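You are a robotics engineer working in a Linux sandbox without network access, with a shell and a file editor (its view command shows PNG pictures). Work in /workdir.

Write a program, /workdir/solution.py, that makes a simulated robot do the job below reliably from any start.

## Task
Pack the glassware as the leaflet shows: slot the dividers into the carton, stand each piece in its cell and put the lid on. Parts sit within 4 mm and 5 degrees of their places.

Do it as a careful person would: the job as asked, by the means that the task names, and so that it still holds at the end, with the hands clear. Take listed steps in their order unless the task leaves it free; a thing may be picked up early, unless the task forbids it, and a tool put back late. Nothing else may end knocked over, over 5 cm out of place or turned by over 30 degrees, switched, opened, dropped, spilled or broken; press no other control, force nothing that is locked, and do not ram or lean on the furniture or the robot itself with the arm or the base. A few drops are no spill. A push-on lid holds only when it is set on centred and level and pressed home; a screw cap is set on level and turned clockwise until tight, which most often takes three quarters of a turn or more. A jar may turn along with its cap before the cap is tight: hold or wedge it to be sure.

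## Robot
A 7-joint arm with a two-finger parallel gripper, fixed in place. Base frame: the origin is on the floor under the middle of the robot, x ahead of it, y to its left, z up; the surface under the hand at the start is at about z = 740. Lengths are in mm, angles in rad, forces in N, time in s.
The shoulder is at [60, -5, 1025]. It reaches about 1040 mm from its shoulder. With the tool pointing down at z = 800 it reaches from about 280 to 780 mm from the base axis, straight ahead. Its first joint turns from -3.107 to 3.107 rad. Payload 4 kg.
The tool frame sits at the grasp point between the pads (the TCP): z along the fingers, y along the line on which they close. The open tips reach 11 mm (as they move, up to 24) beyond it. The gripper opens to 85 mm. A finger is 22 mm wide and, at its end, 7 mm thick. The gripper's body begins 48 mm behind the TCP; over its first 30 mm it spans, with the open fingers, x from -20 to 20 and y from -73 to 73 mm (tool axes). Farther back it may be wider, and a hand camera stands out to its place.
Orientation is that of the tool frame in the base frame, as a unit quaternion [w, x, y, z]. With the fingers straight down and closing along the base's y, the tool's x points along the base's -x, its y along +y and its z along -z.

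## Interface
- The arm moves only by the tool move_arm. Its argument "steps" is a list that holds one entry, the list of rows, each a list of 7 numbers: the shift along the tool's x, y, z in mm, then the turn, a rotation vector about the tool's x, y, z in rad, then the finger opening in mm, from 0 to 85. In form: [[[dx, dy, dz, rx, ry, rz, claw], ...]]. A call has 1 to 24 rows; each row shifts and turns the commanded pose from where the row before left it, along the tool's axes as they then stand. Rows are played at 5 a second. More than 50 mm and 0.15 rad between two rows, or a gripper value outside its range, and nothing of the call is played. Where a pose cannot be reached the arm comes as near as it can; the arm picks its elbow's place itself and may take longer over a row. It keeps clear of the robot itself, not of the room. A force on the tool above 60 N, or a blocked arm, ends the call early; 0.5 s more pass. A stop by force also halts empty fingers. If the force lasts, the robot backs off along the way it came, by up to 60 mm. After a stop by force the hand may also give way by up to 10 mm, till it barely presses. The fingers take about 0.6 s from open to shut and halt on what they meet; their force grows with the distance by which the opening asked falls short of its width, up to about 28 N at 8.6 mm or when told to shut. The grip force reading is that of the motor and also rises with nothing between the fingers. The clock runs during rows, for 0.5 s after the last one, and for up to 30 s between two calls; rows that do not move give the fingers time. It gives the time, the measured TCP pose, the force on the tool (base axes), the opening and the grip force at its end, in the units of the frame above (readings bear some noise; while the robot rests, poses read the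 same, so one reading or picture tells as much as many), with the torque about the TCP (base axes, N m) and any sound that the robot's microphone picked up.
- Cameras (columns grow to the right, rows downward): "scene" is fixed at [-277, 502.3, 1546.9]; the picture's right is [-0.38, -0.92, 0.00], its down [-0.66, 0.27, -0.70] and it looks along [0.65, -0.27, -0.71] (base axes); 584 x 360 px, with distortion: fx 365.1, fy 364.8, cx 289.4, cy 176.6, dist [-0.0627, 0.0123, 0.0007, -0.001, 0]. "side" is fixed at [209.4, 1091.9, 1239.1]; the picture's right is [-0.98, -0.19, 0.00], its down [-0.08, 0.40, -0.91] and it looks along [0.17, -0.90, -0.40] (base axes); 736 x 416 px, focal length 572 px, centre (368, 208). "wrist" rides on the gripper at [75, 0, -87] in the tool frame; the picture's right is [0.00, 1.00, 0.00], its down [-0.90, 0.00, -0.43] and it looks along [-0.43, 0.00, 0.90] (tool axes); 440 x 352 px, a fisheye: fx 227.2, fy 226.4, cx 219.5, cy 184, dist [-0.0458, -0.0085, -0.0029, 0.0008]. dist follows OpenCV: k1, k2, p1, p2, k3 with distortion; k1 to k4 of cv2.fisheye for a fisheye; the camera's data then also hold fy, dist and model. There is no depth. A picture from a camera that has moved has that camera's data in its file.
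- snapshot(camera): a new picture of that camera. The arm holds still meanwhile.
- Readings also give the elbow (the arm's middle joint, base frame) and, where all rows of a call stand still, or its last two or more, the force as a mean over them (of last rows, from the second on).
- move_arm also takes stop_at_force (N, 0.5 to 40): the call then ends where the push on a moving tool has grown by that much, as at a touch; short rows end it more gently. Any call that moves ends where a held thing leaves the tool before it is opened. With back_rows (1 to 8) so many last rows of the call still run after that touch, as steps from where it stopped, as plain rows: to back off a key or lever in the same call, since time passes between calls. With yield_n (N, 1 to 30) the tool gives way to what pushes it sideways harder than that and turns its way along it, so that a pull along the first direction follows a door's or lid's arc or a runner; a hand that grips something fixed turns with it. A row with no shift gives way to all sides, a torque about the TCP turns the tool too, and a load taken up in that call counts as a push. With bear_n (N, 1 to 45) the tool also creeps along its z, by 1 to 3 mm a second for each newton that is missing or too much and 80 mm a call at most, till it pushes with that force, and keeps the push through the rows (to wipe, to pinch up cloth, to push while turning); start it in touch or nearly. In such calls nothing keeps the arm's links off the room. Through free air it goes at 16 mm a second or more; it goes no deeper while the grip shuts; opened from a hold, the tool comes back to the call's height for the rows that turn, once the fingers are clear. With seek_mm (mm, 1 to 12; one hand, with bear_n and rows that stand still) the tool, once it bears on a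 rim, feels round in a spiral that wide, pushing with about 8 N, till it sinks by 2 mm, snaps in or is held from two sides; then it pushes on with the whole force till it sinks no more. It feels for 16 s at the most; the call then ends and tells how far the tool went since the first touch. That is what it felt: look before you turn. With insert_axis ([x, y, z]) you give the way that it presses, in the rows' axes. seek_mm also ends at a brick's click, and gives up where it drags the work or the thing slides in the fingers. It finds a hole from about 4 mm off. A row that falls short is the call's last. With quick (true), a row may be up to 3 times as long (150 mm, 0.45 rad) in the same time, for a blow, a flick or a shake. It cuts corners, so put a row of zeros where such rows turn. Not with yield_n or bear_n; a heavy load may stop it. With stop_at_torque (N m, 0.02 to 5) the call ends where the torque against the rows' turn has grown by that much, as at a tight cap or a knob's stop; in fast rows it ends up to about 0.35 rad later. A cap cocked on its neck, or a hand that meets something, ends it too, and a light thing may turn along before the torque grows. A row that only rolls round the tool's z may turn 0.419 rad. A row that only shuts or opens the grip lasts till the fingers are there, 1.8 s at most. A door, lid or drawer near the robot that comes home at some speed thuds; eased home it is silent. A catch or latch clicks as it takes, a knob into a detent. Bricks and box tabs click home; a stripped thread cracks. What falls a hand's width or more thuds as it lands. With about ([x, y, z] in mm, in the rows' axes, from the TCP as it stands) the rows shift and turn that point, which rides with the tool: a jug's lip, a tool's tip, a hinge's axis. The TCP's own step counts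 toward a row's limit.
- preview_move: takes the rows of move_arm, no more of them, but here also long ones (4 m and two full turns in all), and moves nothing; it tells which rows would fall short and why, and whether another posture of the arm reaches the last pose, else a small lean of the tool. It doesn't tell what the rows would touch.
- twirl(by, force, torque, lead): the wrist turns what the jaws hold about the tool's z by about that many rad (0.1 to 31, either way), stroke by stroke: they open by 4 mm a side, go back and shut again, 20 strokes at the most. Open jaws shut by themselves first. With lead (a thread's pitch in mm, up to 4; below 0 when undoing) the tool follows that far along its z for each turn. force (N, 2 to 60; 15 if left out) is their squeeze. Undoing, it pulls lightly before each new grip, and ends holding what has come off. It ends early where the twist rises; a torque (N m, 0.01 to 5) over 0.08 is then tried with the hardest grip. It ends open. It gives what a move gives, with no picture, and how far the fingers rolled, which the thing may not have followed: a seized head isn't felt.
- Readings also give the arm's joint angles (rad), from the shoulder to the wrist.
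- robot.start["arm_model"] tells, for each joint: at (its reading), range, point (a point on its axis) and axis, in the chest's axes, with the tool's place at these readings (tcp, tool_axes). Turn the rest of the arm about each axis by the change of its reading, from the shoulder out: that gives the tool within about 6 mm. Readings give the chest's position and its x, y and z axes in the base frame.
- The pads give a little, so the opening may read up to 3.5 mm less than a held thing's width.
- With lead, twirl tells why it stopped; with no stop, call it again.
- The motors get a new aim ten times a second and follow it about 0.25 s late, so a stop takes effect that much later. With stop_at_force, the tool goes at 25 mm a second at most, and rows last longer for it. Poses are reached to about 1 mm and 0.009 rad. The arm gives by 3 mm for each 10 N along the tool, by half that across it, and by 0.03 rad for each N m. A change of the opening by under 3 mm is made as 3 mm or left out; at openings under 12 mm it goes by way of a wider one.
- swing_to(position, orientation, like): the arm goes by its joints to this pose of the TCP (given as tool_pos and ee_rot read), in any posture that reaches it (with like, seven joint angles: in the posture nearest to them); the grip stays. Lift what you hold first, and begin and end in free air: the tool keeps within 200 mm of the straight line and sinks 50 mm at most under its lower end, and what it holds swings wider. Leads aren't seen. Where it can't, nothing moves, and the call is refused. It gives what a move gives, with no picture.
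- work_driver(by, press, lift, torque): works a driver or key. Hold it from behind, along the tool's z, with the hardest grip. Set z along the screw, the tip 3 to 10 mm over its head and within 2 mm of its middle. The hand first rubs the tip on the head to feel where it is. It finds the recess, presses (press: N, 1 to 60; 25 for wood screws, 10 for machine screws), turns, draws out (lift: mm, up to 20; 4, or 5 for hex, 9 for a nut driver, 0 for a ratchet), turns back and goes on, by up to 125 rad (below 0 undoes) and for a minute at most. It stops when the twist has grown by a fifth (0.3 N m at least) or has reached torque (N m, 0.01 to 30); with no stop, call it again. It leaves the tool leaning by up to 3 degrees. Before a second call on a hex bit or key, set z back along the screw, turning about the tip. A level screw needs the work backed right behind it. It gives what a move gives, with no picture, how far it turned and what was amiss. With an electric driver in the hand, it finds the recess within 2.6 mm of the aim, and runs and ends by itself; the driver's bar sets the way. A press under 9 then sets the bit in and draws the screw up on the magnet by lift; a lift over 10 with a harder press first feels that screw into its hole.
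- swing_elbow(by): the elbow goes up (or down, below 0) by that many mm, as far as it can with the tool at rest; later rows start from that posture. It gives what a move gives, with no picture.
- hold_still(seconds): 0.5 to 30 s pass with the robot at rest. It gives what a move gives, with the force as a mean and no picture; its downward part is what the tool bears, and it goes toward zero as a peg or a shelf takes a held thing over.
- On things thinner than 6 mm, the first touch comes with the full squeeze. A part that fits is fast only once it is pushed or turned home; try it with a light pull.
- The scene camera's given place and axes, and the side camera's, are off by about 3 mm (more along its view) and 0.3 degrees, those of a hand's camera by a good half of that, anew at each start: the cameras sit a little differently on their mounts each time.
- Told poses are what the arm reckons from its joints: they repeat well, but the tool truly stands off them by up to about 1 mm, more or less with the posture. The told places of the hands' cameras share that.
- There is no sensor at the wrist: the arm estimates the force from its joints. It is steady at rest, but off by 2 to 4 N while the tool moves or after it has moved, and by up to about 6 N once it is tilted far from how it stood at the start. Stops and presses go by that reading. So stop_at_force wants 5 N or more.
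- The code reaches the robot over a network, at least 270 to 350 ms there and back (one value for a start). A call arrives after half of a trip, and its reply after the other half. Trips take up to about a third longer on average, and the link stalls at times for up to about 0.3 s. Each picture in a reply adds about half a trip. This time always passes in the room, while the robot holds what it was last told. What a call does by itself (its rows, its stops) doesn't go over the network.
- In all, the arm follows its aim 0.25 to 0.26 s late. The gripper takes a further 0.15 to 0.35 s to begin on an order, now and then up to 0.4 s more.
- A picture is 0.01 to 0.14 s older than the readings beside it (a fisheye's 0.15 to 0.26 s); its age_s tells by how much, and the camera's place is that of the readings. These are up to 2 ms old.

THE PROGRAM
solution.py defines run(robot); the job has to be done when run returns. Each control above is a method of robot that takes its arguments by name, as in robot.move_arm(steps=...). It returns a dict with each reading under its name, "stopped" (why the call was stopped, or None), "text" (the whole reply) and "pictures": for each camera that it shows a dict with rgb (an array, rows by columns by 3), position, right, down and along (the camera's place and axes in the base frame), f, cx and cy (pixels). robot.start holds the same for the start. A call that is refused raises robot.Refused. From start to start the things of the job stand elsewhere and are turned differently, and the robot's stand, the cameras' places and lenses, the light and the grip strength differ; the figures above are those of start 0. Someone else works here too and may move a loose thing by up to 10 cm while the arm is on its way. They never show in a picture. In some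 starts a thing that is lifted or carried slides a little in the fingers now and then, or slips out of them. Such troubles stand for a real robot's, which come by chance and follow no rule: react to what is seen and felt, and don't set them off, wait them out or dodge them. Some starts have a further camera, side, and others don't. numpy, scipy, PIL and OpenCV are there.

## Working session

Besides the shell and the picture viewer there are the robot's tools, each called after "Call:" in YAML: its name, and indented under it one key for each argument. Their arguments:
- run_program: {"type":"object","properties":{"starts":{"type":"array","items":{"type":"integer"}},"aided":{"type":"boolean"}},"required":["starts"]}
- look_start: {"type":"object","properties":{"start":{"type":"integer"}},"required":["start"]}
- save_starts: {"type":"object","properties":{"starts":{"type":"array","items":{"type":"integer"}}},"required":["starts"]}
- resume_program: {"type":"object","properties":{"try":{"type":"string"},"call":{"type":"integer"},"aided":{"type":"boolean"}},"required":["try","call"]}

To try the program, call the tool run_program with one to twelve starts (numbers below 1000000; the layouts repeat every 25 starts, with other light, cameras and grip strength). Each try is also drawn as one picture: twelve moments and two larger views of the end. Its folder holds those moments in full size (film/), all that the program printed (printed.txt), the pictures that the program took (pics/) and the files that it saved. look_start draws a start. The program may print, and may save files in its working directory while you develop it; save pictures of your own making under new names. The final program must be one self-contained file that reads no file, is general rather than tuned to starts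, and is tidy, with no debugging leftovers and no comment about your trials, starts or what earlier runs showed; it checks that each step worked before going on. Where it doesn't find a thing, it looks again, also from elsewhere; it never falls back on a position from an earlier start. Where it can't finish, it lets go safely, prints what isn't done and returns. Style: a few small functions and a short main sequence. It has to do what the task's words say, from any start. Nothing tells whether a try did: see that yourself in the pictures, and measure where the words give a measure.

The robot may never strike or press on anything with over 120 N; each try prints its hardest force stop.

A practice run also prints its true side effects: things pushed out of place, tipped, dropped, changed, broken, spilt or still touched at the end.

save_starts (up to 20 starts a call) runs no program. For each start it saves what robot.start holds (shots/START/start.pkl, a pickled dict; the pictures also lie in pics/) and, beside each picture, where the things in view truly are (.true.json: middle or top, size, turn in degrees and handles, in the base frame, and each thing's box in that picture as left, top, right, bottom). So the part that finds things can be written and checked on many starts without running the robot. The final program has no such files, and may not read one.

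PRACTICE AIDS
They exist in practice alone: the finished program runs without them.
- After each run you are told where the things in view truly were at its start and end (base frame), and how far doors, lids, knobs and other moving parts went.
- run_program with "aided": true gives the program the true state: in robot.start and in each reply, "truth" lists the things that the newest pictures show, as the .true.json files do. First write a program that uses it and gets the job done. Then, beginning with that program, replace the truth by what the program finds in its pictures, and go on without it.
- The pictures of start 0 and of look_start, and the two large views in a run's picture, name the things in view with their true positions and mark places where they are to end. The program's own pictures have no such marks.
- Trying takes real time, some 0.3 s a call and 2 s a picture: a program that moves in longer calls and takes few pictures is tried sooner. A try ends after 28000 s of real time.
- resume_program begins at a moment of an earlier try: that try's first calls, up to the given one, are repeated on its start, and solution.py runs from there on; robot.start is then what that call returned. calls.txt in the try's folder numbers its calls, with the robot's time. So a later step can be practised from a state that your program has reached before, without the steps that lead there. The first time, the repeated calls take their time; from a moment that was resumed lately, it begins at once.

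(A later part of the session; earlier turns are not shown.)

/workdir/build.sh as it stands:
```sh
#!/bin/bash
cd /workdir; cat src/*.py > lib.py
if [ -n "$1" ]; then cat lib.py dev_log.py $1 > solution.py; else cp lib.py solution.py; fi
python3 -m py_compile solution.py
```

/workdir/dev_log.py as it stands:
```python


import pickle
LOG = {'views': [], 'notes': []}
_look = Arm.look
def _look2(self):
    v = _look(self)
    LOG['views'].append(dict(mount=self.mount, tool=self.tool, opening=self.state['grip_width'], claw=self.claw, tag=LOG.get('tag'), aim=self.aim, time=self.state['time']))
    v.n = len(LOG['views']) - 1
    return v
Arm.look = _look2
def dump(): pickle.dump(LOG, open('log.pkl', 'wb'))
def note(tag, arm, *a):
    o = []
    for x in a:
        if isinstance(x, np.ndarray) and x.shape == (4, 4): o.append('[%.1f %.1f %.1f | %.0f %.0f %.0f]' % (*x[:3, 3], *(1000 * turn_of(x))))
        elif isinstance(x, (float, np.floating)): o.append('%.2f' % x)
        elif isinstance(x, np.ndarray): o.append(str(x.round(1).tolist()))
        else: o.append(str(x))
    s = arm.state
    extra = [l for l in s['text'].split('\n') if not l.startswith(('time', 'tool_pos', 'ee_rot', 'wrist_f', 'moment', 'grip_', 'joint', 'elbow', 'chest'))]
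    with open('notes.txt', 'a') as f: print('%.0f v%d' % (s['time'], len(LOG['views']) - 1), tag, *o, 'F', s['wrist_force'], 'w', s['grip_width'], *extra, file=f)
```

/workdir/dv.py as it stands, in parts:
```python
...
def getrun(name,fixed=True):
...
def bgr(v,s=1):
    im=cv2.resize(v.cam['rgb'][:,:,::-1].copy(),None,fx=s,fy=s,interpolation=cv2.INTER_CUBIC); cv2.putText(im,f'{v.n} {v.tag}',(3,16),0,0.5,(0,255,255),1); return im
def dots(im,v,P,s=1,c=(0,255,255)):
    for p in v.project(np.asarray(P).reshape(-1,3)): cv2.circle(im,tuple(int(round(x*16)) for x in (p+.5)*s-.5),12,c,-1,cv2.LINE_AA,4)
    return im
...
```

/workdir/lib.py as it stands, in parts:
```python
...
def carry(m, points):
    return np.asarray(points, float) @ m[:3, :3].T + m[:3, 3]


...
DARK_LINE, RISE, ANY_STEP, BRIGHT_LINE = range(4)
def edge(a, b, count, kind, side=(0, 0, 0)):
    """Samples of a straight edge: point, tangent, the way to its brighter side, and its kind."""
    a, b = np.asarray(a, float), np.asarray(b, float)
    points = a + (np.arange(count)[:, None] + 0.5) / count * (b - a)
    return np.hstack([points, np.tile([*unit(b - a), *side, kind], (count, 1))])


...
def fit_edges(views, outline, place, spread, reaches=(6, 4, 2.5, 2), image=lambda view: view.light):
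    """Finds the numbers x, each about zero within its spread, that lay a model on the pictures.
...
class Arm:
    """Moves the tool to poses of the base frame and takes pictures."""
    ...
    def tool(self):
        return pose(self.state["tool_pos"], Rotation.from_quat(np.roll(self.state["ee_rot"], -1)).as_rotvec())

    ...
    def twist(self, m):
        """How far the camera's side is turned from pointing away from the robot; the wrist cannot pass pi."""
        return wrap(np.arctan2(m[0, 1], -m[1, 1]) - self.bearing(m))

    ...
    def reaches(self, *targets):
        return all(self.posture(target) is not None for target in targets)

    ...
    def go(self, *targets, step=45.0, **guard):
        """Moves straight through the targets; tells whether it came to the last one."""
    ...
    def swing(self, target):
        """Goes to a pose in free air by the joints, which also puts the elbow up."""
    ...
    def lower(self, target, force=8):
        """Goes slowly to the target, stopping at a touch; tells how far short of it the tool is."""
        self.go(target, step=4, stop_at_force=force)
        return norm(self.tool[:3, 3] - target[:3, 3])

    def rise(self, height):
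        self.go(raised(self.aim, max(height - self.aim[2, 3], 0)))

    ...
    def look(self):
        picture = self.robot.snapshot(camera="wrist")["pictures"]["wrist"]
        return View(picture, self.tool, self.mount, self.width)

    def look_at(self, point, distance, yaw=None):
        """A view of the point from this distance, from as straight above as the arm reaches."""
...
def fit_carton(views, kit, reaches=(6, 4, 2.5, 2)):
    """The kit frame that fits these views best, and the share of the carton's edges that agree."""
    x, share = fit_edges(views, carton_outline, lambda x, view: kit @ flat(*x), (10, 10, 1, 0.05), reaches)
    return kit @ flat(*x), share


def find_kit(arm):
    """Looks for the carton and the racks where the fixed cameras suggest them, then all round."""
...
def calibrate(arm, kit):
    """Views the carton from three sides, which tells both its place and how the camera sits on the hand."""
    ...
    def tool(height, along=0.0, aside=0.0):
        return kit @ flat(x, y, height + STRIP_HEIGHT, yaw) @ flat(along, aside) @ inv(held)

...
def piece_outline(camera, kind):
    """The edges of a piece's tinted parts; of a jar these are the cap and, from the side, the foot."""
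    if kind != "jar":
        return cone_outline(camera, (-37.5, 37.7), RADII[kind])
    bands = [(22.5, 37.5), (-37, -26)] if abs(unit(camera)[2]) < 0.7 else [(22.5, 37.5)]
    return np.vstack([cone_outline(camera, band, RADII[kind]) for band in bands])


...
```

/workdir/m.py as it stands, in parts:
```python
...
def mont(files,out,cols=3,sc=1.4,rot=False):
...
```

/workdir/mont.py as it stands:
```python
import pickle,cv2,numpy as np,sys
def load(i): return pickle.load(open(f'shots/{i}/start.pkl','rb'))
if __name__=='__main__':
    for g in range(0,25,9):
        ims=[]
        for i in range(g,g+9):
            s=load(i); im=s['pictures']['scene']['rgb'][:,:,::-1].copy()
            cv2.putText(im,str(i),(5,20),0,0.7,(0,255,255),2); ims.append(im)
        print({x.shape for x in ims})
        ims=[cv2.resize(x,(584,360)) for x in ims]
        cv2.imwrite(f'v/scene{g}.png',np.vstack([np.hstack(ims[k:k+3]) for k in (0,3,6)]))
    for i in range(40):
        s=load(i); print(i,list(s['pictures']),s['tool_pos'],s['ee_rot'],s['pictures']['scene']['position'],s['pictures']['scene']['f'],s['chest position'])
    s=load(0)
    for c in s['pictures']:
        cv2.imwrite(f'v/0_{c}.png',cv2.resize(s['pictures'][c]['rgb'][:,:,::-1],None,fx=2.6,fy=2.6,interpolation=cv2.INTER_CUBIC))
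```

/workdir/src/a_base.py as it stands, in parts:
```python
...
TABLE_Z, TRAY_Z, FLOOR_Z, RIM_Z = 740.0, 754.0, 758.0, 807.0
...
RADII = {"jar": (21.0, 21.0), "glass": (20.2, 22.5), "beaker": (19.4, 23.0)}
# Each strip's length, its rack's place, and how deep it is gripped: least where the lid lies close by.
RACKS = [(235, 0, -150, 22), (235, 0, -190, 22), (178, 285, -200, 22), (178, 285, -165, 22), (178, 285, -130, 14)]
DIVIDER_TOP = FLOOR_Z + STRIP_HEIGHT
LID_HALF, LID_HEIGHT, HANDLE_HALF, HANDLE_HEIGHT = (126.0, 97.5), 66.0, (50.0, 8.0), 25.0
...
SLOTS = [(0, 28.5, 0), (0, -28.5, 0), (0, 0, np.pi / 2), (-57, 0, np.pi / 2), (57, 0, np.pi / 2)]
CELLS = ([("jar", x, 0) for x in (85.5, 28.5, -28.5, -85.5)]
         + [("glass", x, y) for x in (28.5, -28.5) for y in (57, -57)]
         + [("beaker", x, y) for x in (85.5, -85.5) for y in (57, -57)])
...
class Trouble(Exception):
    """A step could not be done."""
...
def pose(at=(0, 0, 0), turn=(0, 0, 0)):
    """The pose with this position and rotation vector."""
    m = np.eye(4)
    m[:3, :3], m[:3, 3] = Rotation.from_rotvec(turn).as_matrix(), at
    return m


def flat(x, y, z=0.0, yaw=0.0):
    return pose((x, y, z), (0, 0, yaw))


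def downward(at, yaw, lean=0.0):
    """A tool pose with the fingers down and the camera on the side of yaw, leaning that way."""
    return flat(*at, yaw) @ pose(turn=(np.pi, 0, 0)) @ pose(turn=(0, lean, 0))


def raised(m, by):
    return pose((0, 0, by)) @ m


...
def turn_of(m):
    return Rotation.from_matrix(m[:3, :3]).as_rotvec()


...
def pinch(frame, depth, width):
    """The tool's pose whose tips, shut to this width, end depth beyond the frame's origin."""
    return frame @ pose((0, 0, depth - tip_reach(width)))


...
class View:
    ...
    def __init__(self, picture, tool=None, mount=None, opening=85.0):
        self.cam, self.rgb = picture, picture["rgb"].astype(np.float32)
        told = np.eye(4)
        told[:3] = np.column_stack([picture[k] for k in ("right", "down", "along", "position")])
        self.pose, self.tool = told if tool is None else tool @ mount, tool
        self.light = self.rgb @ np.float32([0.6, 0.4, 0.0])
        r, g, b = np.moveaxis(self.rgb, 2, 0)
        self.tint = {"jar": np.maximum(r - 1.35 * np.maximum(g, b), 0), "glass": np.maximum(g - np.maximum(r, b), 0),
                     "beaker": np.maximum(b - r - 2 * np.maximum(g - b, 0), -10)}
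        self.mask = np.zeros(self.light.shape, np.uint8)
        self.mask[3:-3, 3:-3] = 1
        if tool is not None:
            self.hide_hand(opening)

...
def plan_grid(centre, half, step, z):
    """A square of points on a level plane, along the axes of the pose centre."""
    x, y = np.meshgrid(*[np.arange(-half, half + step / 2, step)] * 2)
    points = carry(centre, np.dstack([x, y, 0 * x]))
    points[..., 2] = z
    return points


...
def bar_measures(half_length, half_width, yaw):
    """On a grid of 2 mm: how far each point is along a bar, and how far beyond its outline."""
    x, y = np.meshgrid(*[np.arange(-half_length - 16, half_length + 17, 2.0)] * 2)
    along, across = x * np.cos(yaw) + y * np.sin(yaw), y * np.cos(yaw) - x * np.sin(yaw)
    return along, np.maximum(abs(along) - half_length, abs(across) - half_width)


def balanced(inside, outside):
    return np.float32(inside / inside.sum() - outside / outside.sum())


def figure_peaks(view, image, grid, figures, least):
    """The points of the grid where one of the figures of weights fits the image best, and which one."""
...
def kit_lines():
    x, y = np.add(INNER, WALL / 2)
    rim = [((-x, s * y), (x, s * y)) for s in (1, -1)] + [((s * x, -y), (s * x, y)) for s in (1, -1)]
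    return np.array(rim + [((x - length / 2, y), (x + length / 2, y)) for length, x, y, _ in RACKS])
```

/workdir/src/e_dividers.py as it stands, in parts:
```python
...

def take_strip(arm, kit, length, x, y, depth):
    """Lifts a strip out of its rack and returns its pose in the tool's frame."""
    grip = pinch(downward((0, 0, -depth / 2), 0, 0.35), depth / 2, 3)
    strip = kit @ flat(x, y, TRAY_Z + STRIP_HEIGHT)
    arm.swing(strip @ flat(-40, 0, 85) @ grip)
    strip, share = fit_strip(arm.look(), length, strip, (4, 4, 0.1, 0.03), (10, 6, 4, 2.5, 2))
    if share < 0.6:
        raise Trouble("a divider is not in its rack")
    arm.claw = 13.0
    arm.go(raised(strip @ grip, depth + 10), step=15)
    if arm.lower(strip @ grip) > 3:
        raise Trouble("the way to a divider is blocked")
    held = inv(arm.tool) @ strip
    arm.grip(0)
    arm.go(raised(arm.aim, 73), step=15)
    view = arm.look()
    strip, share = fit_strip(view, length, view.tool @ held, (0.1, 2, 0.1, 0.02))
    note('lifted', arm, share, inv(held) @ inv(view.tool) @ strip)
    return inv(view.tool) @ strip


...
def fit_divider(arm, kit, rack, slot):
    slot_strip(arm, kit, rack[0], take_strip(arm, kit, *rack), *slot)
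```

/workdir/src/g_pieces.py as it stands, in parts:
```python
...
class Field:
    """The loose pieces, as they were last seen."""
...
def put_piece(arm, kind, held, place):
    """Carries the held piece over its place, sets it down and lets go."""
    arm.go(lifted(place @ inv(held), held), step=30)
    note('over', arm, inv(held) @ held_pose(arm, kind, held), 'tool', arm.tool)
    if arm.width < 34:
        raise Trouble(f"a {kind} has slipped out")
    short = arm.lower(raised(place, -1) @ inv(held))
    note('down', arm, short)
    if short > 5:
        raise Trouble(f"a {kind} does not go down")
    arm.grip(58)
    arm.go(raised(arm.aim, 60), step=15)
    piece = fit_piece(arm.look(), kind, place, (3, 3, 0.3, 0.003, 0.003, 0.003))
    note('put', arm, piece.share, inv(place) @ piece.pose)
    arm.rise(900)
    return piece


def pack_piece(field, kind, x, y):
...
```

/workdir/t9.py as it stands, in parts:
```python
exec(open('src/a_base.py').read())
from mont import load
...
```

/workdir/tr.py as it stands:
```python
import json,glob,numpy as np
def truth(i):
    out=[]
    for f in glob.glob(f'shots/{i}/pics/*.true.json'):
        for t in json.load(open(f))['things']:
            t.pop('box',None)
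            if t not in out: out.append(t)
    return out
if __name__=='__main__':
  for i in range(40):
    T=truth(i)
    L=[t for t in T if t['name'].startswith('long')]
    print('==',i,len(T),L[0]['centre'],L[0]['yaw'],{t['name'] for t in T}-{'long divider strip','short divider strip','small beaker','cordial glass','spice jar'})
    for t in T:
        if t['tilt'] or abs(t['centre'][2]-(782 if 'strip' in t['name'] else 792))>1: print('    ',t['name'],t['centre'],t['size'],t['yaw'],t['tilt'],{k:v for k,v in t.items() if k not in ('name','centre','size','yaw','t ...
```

```bash
cd /workdir && grep -v "field\|  held" runs/013_start112/notes.txt | sed 's/ F \[.*\] w / w/; s/mean force.*//; s/tool \[.*\]//; s/grasp \[.*\]//' | cut -c1-110 | awk 'NR<=20 || (NR>20 && NR<75)'; echo; tail -n 22 runs/013_start123/notes.txt | cut -c1-190
```

```text
52 v7 lifted 0.86 [-0.0 -0.8 -0.0 | 0 -0 -2] w2.8
57 v8 carton 0.85 [0.5 0.1 0.4 | 0 0 4] 1.00 [-1.1 -0.1 0.0 | 0 -0 2] w2.8
64 v8 entered 0.70 w2.8
67 v8 home 1.27 w2.8
84 v11 lifted 0.91 [0.0 -0.4 0.0 | -0 0 2] w2.8
88 v12 carton 0.73 [0.2 0.2 0.2 | 0 0 3] 1.00 [0.4 -0.0 0.0 | 0 -0 0] w2.8
95 v12 entered 0.75 w2.8
98 v12 home 1.66 w2.8
115 v15 lifted 1.00 [-0.0 -1.2 -0.0 | 0 0 2] w2.8
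123 v16 carton 0.56 [0.4 1.7 0.4 | 0 0 4] 1.00 [-0.6 -0.0 0.0 | 0 0 1] w2.8
130 v16 entered 0.91 w2.8
133 v16 home 1.65 w2.8
151 v19 lifted 0.95 [0.1 -1.0 0.0 | 0 -0 3] w2.8
158 v20 carton 0.66 [-0.1 1.2 0.4 | 0 0 4] 1.00 [0.3 -0.0 0.0 | 0 -0 0] w2.8
165 v20 entered 0.39 w2.8
168 v20 home 1.57 w2.8
186 v23 lifted 0.95 [-0.0 -0.5 -0.0 | -0 0 2] w2.8
193 v24 carton 0.65 [0.1 0.9 0.4 | 0 0 -0] 1.00 [-0.3 -0.0 0.0 | 0 -0 0] w2.8
200 v24 entered 0.55 w2.8
203 v24 home 1.52 w2.8
208 v25 == jar0 w85.3 
221 v28 near 0.97 [0.2 1.1 -0.1 | 1 0 -0]  w62.4
227 v29 closed [0.2 2.3 -1.2 | 86 0 -0] w44.0 
229 v30 lifted [0.3 0.4 -2.0 | 39 -0 -0] w44.0
234 v31 over [0.1 -1.5 -2.2 | -15 0 0]  w44.0
240 v31 down 2.70 w44.0 stopped in row 24: the force on the tool changed by as much as was asked; the commande
244 v32 put 0.85 [-0.8 -1.1 0.1 | -0 0 0] w57.5
245 v32 == jar1 w57.5
253 v34 near 1.00 [1.0 0.1 -0.7 | 1 -0 -0]  w61.6
259 v35 closed [1.3 -1.3 -1.9 | -21 -6 -0] w44.0 
262 v36 lifted [0.9 0.4 -1.1 | 20 5 0] w44.0
266 v37 over [0.5 -0.4 -0.9 | -5 -1 0]  w44.0
272 v37 down 1.61 w44.0
276 v38 put 0.85 [0.4 -0.7 -0.0 | -0 -0 -0] w57.5
277 v38 == jar2 w57.5
285 v40 near 0.97 [0.5 -0.1 -0.8 | 1 0 -0]  w61.6
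291 v41 closed [0.9 -1.4 -1.7 | -29 -8 -0] w44.0 
293 v42 lifted [1.2 -3.4 -0.4 | -113 -31 -0] w44.0
298 v43 over [0.3 -0.1 -0.4 | -7 -2 -0]  w44.0
304 v43 down 1.59 w44.0
307 v44 put 0.75 [0.4 -0.6 -0.1 | -0 0 -0] w57.5
309 v44 == jar3 w57.5
331 v50 near 0.52 [1.5 0.4 -0.2 | 19 -3 -0]  w61.6
338 v51 closed [1.5 -0.8 -0.2 | -1 -21 -0] w43.5 
340 v52 lifted [1.7 -0.8 -0.3 | -1 -22 -0] w43.5
345 v53 over [0.9 -0.6 0.0 | -0 -18 -0]  w43.5
354 v53 down 1.57 w43.5
357 v54 put 0.67 [1.5 -1.1 -0.7 | -1 -9 0] w58.4
370 v56 near 0.95 [0.2 -0.1 0.0 | 14 2 0]  w62.4
376 v57 closed [0.5 -0.4 0.5 | 0 5 -0] w43.3 
379 v58 lifted [2.1 -0.4 -0.4 | 0 -29 0] w43.3
387 v59 over [2.0 -0.4 0.6 | 0 -51 0]  w43.3
395 v59 down 2.13 w43.3
398 v60 put 0.95 [1.5 -0.8 0.9 | 1 -0 0] w58.4
413 v62 near 0.95 [0.4 -0.1 -1.0 | 1 -0 -0]  w62.4
419 v63 closed [0.0 -0.7 -1.6 | 12 -7 0] w44.0 
421 v64 lifted [-0.0 -0.6 0.1 | -9 5 -0] w44.0
424 v65 over [0.2 -0.5 -0.6 | 8 -4 0]  w44.0
431 v65 down 1.78 w44.0
434 v66 put 0.68 [-0.9 -1.2 0.1 | -0 0 0] w57.5
435 v66 == glass4 w57.5
442 v68 near 1.00 [0.3 0.7 0.1 | -3 1 -0]  w61.6
448 v69 closed [0.1 1.1 0.3 | -24 3 -0] w44.4 
451 v70 lifted [0.0 0.7 -0.1 | -5 2 -0] w44.4
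454 v71 over [0.5 -5.0 -6.9 | 70 1 0]  w44.4
460 v71 down 2.94 w44.4
464 v72 put 0.46 [-0.7 -0.2 0.2 | 0 -0 0] w58.4
465 v72 == glass5 w58.4
473 v74 near 0.96 [0.3 0.3 0.1 | -1 3 -0]  w62.4
478 v75 closed [0.6 0.5 -0.3 | -15 -2 -0] w45.2 
481 v76 lifted [0.5 -0.1 -1.4 | -2 -2 -0] w45.2
485 v77 over [0.6 -2.7 -3.6 | 11 -1 0]  w45.2
491 v77 down 3.21 w45.2
495 v78 put 0.46 [0.0 -1.3 0.3 | -0 0 0] w58.0

202 v25 == jar0 F [0.0, -0.4, 0.4] w 85.0 mean force: [0.14, -0.24, 0.43]
206 v26 field j(-276,49)1.00 j(-357,46)1.00 b(-195,63)1.00 g(-350,-102)0.92 j(-354,-14)0.90 g(-283,-29)0.64 b(-194,-15)0.63 b(-196,-94)0.62 F [-0.3, 0.1, 0.9] w 85.0
210 v27 field g(-350,-103)1.00 g(-284,-31)0.98 j(-354,-13)0.97 j(-357,47)0.95 j(-276,51)0.92 b(-196,64)0.70 g_(-303,199)0.94 F [0.0, 0.5, 0.4] w 85.0
214 v28 near 0.95 [1.1 0.5 0.2 | -0 0 0] grasp [-276.4 51.0 834.9 | -2221 -2222 -0] F [1.9, -0.8, 1.3] w 61.9
220 v29   held 0.96 F [-0.1, -0.1, 1.3] w 44.1 mean force: [-0.1, -0.24, 1.18]
220 v29 closed [0.9 0.7 -0.2 | 16 -17 0] F [-0.1, -0.1, 1.3] w 44.1 mean force: [-0.1, -0.24, 1.18]
222 v30   held 1.00 F [-0.6, -0.5, -1.5] w 44.1
222 v30 lifted [0.3 0.0 -0.8 | 4 -4 0] F [-0.6, -0.5, -1.5] w 44.1
226 v31   held 1.00 F [0.3, -1.3, -1.2] w 44.1
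226 v31 over [0.5 0.4 -0.2 | 6 -5 0] tool [725.7 152.6 927.5 | 3140 9 -3] F [0.3, -1.3, -1.2] w 44.1
232 v31 down 1.86 F [-0.1, -0.7, 3.9] w 44.1
235 v32 put 0.90 [0.3 -0.4 0.1 | -0 0 0] F [-1.2, -0.7, 0.6] w 58.1
236 v32 == jar1 F [-0.4, -0.7, -0.4] w 58.1
239 v33 field j(-358,47)1.00 j(-355,-14)0.95 g(-350,-102)0.93 g(-284,-30)0.92 g_(-304,201)1.00 b_(-181,-104)0.73 j_(-514,54)0.62 F [0.6, -0.8, 0.8] w 58.1
244 v34 near 0.90 [0.6 0.5 0.2 | -0 0 0] grasp [-355.3 -14.6 834.8 | 1912 2493 0] F [-0.5, 0.0, 0.5] w 61.9
249 v35   held 0.96 F [0.1, -1.7, 1.9] w 44.1 mean force: [0.13, -1.83, 1.61]
249 v35 closed [0.3 0.1 -0.6 | -0 -0 -0] F [0.1, -1.7, 1.9] w 44.1 mean force: [0.13, -1.83, 1.61]
252 v36   held 1.00 F [-0.3, -0.7, -1.2] w 43.8
252 v36 lifted [-0.0 -0.6 -1.2 | -14 8 0] F [-0.3, -0.7, -1.2] w 43.8
256 v37   held 0.96 F [0.4, -0.3, -0.9] w 43.8
256 v37 over [0.3 0.6 -4.3 | 5 -3 -0] tool [684.8 192.5 927.1 | -3136 -6 6] F [0.4, -0.3, -0.9] w 43.8
262 v37 down 6.15 F [-0.7, -0.8, 2.0] w 43.8 stopped in row 23: the force on the tool changed by as much as was asked; the commanded pose now lies on the row's line, as far along as the tool
```

View /workdir/runs/013_start112/film.png

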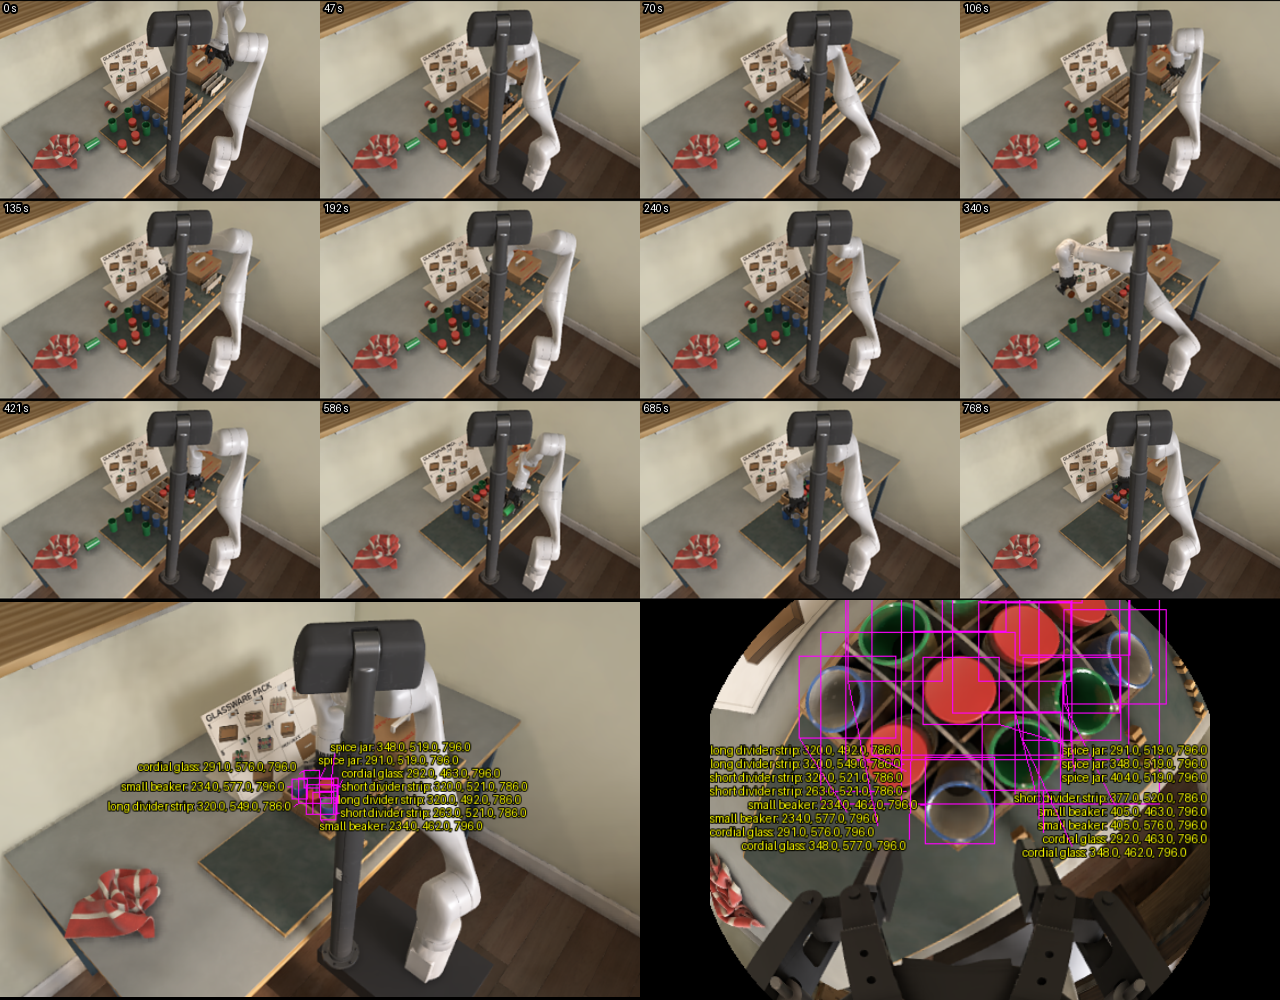

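```bash
cd /workdir && cat > t29.py <<'E'
exec(open('/workdir/dv.py').read().split("if __name__")[0])
L,V=getrun('013_start112'); ims=[]
for i in (30,31,42,58,70,71,72,-2):
    v=V[i]; im=bgr(v)
    if 'held' in v.e:
        P=v.tool@v.e['held']; dots(im,v,carry(P,piece_outline((inv(P)@v.pose)[:3,3],v.e['kind'])[:,:3]))
    ims.append(im)
L,V=getrun('013_start113'); ims.append(bgr(V[-1]))
m.mont(ims,'v/a.png',3,1.15)
E
python3 t29.py; tail -n 2 runs/013_start113/calls.txt; ls runs/013_start113/film
```

```text
87 182.2 s move_arm
88 183.9 s move_arm
00_0s.png
01_20s.png
02_40s.png
03_53s.png
04_68s.png
05_85s.png
06_96s.png
07_114s.png
08_129s.png
09_144s.png
10_172s.png
11_184s.png
```

View /workdir/v/a.png

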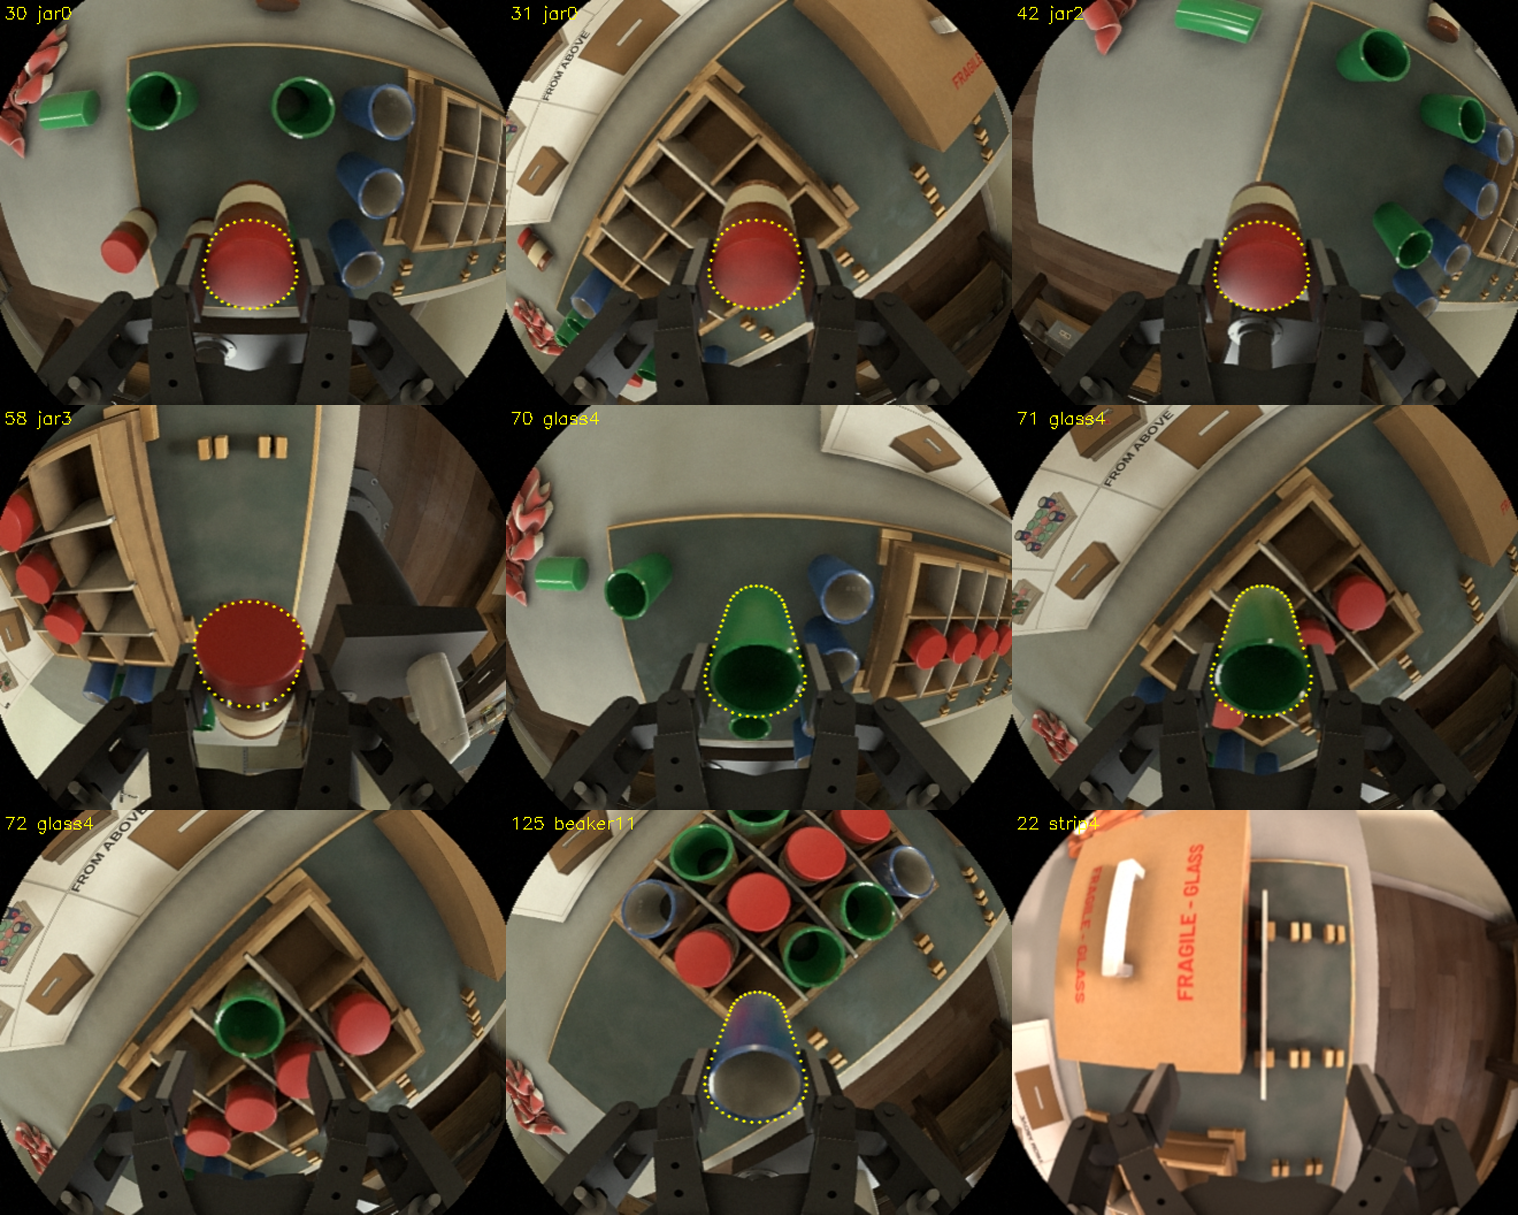

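```bash
cd /workdir && cat > src/h_lid.py <<'E'


# ---------------------------------------------------------------- the lid

def lid_outline(camera):
    """The silhouette of the lid, whose frame has its origin in the middle of the top and x along the handle."""
    parts = []
    for axis, side in itertools.product((0, 1), (1, -1)):
        out, along = side * np.eye(3)[axis], (LID_HALF[1 - axis] - 8) * np.eye(3)[1 - axis]
        middle = out * LID_HALF[axis] - (0, 0, LID_HEIGHT * (camera @ out > LID_HALF[axis]))
        parts.append(edge(middle - along, middle + along, 24, RISE, -out))
    return np.vstack(parts)


def fit_lid(view, guess, spread=(8, 8, 4, 0.02, 0.02, 0.06), reaches=(12, 8, 6, 4, 2.5, 2)):
    x, share = fit_edges([view], lid_outline, lambda x, view: guess @ pose(x[:3], x[3:]), spread, reaches,
                         lambda view: view.tint["card"])
    return guess @ pose(x[:3], x[3:]), share


def spot_lid(view, centre):
    """The lid's pose, found by its white handle, and the share of its outline that agrees."""
    yaws, top = np.radians(np.arange(0, 180, 7.5)), TRAY_Z + LID_HEIGHT
    bars = [balanced(beyond < -1, abs(beyond - 9) < 5) for _, beyond in (bar_measures(*HANDLE_HALF, y) for y in yaws)]
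    grid = plan_grid(flat(*centre[:2]), 220, 2, top + HANDLE_HEIGHT)
    peaks = figure_peaks(view, -np.log(view.tint["card"] + 25), grid, bars, 0.3)
    fits = [fit_lid(view, flat(*point[:2], top, yaws[k])) for point, k in peaks]
    return max(fits, key=lambda fit: fit[1], default=(None, 0))
E
python3 - <<'E'
def sub(f,a,b):
    s=open(f).read(); assert a in s,(f,a); open(f,'w').write(s.replace(a,b))
sub('src/a_base.py','''"beaker": np.maximum(b - r - 2 * np.maximum(g - b, 0), -10)}''','''"beaker": np.maximum(b - r - 2 * np.maximum(g - b, 0), -10), "card": np.maximum(r - b, 0)}''')
E
./build.sh; cat > t30.py <<'E'
exec(open('/workdir/dv.py').read().split("if __name__")[0])
def s(x): return '[%.1f %.1f %.1f | %.0f %.0f %.0f]' % (*x[:3, 3], *(1000 * turn_of(x)))
ims=[]
for r in sorted(glob.glob('runs/009*')+glob.glob('runs/010*')):
    L,V=getrun(r[5:]); W=[v for v in V if v.tag=='lid']; o=[]
    for v in W:
        t=time.time(); P,sh=spot_lid(v,carry(L['kit'],(290,0,0)))
        o.append(s(inv(L['kit'])@P)+'%.2f'%sh if P is not None else 'None')
        if P is not None and v is W[0]: ims.append(dots(bgr(v),v,carry(P,lid_outline((inv(P)@v.pose)[:3,3])[:,:3])))
    print(L['start'],*o,'%.1fs'%(time.time()-t))
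m.mont(ims,'v/a.png',3,1)
E
python3 t30.py
```

```text
1 [289.4 5.0 819.8 | -3 1 -1]1.00 [289.8 4.8 820.4 | 0 -0 -0]0.99 [289.9 4.6 819.5 | -1 3 0]1.00 0.2s
13 [349.5 -14.6 819.6 | -1 4 3138]0.96 [350.1 -14.6 820.6 | -1 4 3137]0.97 [350.0 -14.6 819.7 | 1 6 3136]0.95 0.4s
24 [290.3 6.0 820.4 | -9 -5 -3142]0.99 [290.7 5.8 820.8 | 5 0 3141]1.00 [294.8 5.6 822.0 | -51 -8 -3138]0.98 0.2s
12 [290.3 -100.9 814.6 | -0 6 -2]0.34 [373.7 -142.5 840.3 | 15 -46 1574]0.38 [226.2 -26.2 829.0 | -7 -1 1574]0.59 0.2s
17 [244.3 20.8 819.8 | -5 -18 1781]0.41 [345.2 42.9 821.0 | 0 1 1783]1.00 [344.9 43.0 820.6 | -1 3 1784]1.00 0.2s
18 [223.3 56.0 822.9 | -7 75 1604]0.49 [218.1 51.8 820.4 | 13 9 1624]0.54 [211.1 -29.7 818.7 | -121 -35 1634]0.48 0.2s
20 [219.4 34.5 823.9 | -39 58 1606]0.49 [221.9 -30.1 819.6 | 1 47 1595]0.59 [221.6 31.7 820.5 | -8 7 1620]0.62 0.3s
22 [289.9 6.0 820.2 | -8 0 -3142]1.00 [289.2 6.1 819.3 | -2 -4 -3141]0.99 [289.3 5.6 819.8 | 2 1 -3141]1.00 0.2s
23 [289.8 4.7 819.9 | 1 -0 3140]1.00 [290.2 4.8 820.9 | -1 -3 3141]1.00 [290.1 4.8 820.4 | -7 -2 -3142]1.00 0.3s
```

View /workdir/v/a.png

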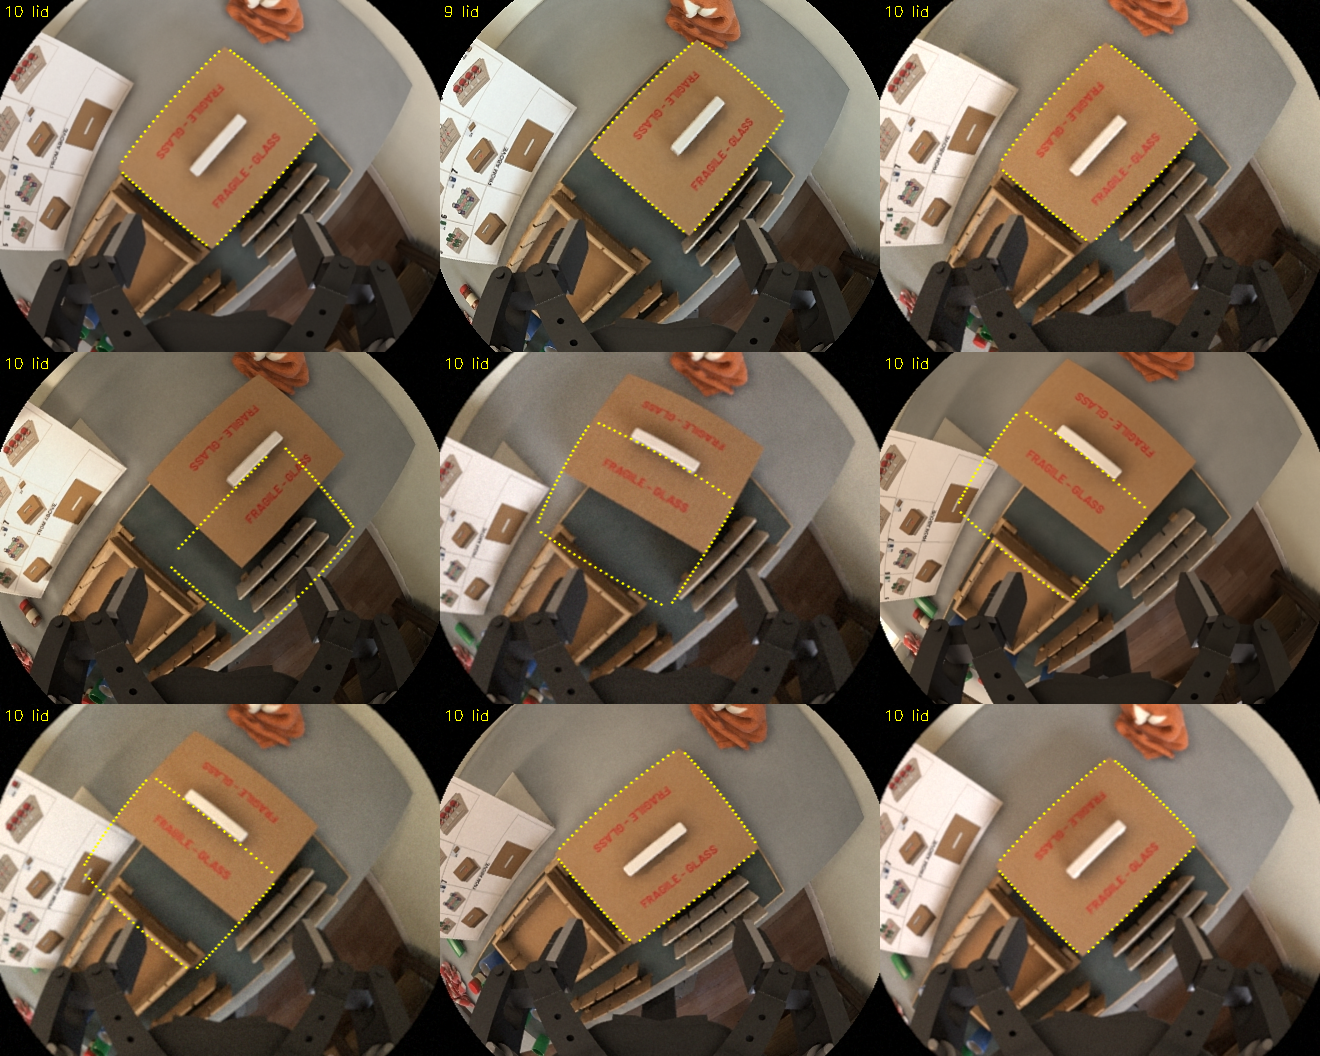

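```bash
cd /workdir && python3 - <<'E'
def sub(f,a,b):
    s=open(f).read(); assert a in s,(f,a); open(f,'w').write(s.replace(a,b))
sub('src/h_lid.py','figure_peaks(view, -np.log(view.tint["card"] + 25), grid, bars, 0.3)','figure_peaks(view, np.log(view.rgb[..., 2] + 10), grid, bars, 0.3)')
sub('src/a_base.py','''# Each strip's length, its rack's place, and how deep it is gripped: least where the lid lies close by.
RACKS = [(235, 0, -150, 22), (235, 0, -190, 22), (178, 285, -200, 22), (178, 285, -165, 22), (178, 285, -130, 14)]
''','''RACKS = [(235, 0, -150), (235, 0, -190), (178, 285, -200), (178, 285, -165), (178, 285, -130)]
''')
sub('src/a_base.py','for length, x, y, _ in RACKS','for length, x, y in RACKS')
sub('src/e_dividers.py','def take_strip(arm, kit, length, x, y, depth):','def take_strip(arm, kit, length, x, y):')
sub('src/e_dividers.py','downward((0, 0, -depth / 2), 0, 0.35), depth / 2, 3)','downward((0, 0, -10), 0, 0.35), 12, 3)')
sub('src/e_dividers.py','depth + 10','32')
sub('dev_log.py','''_look = Arm.look
def _look2(self):
    v = _look(self)
''','''_look = Arm.look
def _look2(self):
    r, got = self.robot, {}
    class P:
        def snapshot(s, **k): got.update(r.snapshot(**k)); return got
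    self.robot = P()
    try: v = _look(self)
    finally: self.robot = r
''')
sub('dev_log.py',"time=self.state['time']))","time=self.state['time'], truth=got.get('truth')))")
E
cat >> src/h_lid.py <<'E'


def find_lid(arm, kit):
    for x, y in LID_LOOKOUTS:
        point = carry(kit, (x, y, TRAY_Z + LID_HEIGHT))
        lid, share = spot_lid(arm.look_at(point, 230), point)
        note('lid', arm, share, lid if lid is None else inv(kit) @ lid)
        if share > 0.8:
            return lid
    raise Trouble("the lid is not to be seen")


def grip_lid(arm, lid):
    """Shuts the fingers on the handle; returns the pose in the tool's frame that the lid takes once it hangs."""
    def grip(lean, roll):
        return pinch(pose((0, 0, HANDLE_HEIGHT - 4), (roll, 0, 0)) @ downward((0, 0, 0), 0, lean), 9, 16)

    ways = sorted((lid, lid @ flat(0, 0, yaw=np.pi)), key=lambda way: abs(arm.twist(way @ grip(0, 0))))
    choices = itertools.product((0, 0.1, -0.1, 0.2, -0.2, 0.3, -0.3), ways, (0.35, 0.5, 0.65, 0.8))
    for roll, lid, lean in choices:
        if arm.reaches(lid @ grip(lean, roll), raised(lid @ grip(lean, roll), 100)):
            break
    else:
        raise Trouble("the lid is out of reach")
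    arm.claw = 45.0
    arm.swing(raised(lid @ grip(lean, roll), 100))
    arm.go(raised(lid @ grip(lean, roll), 40), step=20)
    near, share = fit_lid(arm.look(), lid, (3, 3, 1, 0.005, 0.005, 0.02), (6, 4, 2.5, 2))
    note('near', arm, share, inv(lid) @ near, lean, roll)
    if share < 0.6 or norm((near - lid)[:3, 3]) > 6:
        raise Trouble("the lid has moved")
    if arm.lower(near @ grip(lean, roll), 6) > 3:
        raise Trouble("the way to the handle is blocked")
    if not 10 < arm.grip(0) < 21:
        raise Trouble("the handle is not in the fingers")
    return inv(grip(lean, 0))


def clear_racks(arm, kit):
    """Slides the lid aside where it leaves the fingers no room at the nearest rack."""
    lid = find_lid(arm, kit)
    rack = carry(inv(lid) @ kit, (*RACKS[-1][1:], 0))[:2]
    gap = norm(np.maximum(abs(rack) - LID_HALF, 0))
    if gap < 33:
        grip_lid(arm, lid)
        arm.lower(pose(kit[:3, 1] * (39 - gap)) @ arm.aim, 15)
        arm.grip(45)
        arm.rise(950)
        note('nudged', arm, gap)


def put_lid(arm, kit):
    kit, share = fit_carton([arm.look_at(carry(kit, (0, 0, RIM_Z)), 130)], old := kit)
    note('carton', arm, share, inv(old) @ kit)
    held = grip_lid(arm, find_lid(arm, kit))
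    arm.go(raised(arm.aim, 100), step=15)
    view = arm.look()
    lid, share = fit_lid(view, view.tool @ held)
    note('lifted', arm, share, inv(view.tool @ held) @ lid)
    places = [kit @ flat(0, 0, 0, yaw) for yaw in (0, np.pi)]
    places = [p for p in places if arm.reaches(*(raised(p, z) @ inv(held) for z in (835, 920)))]
    place = min(places, key=lambda p: abs(arm.twist(p @ inv(held))))
    arm.go(raised(place, 920) @ inv(held), step=20)
    view = arm.look()
    lid, share = fit_lid(view, view.tool @ held)
    note('over', arm, share, inv(view.tool @ held) @ lid)
    held = inv(view.tool) @ lid
    for z in (900, 880, 868, 850, 830):
        short = arm.lower(raised(place, z) @ inv(held), 8)
        view = arm.look()
        lid, share = fit_lid(view, view.tool @ held)
        note('down', arm, z, short, share, inv(place) @ view.tool @ held, inv(place) @ lid)
        if short > 3:
            break
    arm.lower(raised(arm.aim, -10), 20)
    note('pressed', arm, inv(place) @ arm.tool @ held)
    arm.grip(45)
    arm.rise(950)
    lid, share = fit_lid(arm.look(), raised(place, 838))
    note('end', arm, share, inv(place) @ lid)
E
python3 - <<'E'
def sub(f,a,b):
    s=open(f).read(); assert a in s,(f,a); open(f,'w').write(s.replace(a,b))
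sub('/workdir/src/a_base.py','RESTS = ','LID_LOOKOUTS = [(320, 20), (250, -30), (400, 60), (300, -150), (0, 0), (-300, 0)]\nRESTS = ')
sub('/workdir/src/g_pieces.py','if short > 5:','if short > 14:')
E
cat > x_all.py <<'E'
def run(robot):
    arm = Arm(robot)
    try:
        LOG['kit'] = kit = calibrate(arm, find_kit(arm))
        clear_racks(arm, kit)
        for k, (rack, slot) in enumerate(zip(RACKS, SLOTS)):
            LOG['tag'] = f'strip{k}'
            fit_divider(arm, kit, rack, slot)
        field = Field(arm, kit)
        for k, cell in enumerate(CELLS):
            LOG['tag'] = f'{cell[0]}{k}'
            note('==', arm, LOG['tag'])
            pack_piece(field, *cell)
        LOG['tag'] = 'lid'
        put_lid(arm, kit)
    except Trouble as e:
        print(LOG.get('tag'), e)
        arm.look()
    finally:
        dump()
E
./build.sh x_all.py; python3 t30.py | cut -c1-150
```

```text
1 [289.4 5.0 819.8 | -3 1 -1]1.00 [289.8 4.8 820.4 | 0 -0 -0]0.99 [289.9 4.6 819.5 | -1 3 0]1.00 0.4s
13 [349.5 -14.6 819.6 | -1 4 3138]0.96 [350.1 -14.6 820.6 | -1 4 3137]0.97 [350.0 -14.6 819.7 | 1 6 3136]0.95 0.2s
24 [290.3 6.0 820.4 | -8 -5 -3142]0.99 [290.7 5.8 820.8 | 5 0 3141]1.00 [294.8 5.6 822.0 | -51 -8 -3138]0.98 0.2s
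12 [363.8 6.5 819.9 | -4 6 3]0.94 [363.8 6.5 819.4 | -2 1 4]0.95 [364.4 6.2 819.8 | 1 4 5]0.92 0.3s
17 [344.9 42.8 820.5 | 5 5 1784]1.00 [345.2 42.9 821.0 | 0 1 1783]1.00 [344.9 43.0 820.6 | -1 3 1784]1.00 0.2s
18 [330.2 57.6 819.1 | -3 5 1609]1.00 [330.2 57.6 819.4 | 0 5 1610]1.00 [329.7 57.3 819.4 | -2 1 1610]1.00 0.2s
20 [324.9 36.3 820.1 | 4 3 1618]1.00 [325.2 36.7 820.0 | 1 5 1617]1.00 [325.3 36.3 820.1 | 3 3 1619]1.00 0.2s
22 [289.9 6.0 820.2 | -8 -0 -3142]1.00 [289.2 6.1 819.3 | -2 -4 -3141]0.99 [289.3 5.6 819.8 | 2 1 -3141]1.00 0.2s
23 [289.8 4.7 819.9 | 1 -0 3140]1.00 [290.2 4.8 820.9 | -1 -2 3141]1.00 [290.1 4.8 820.4 | -7 -2 -3142]1.00 0.4s
```

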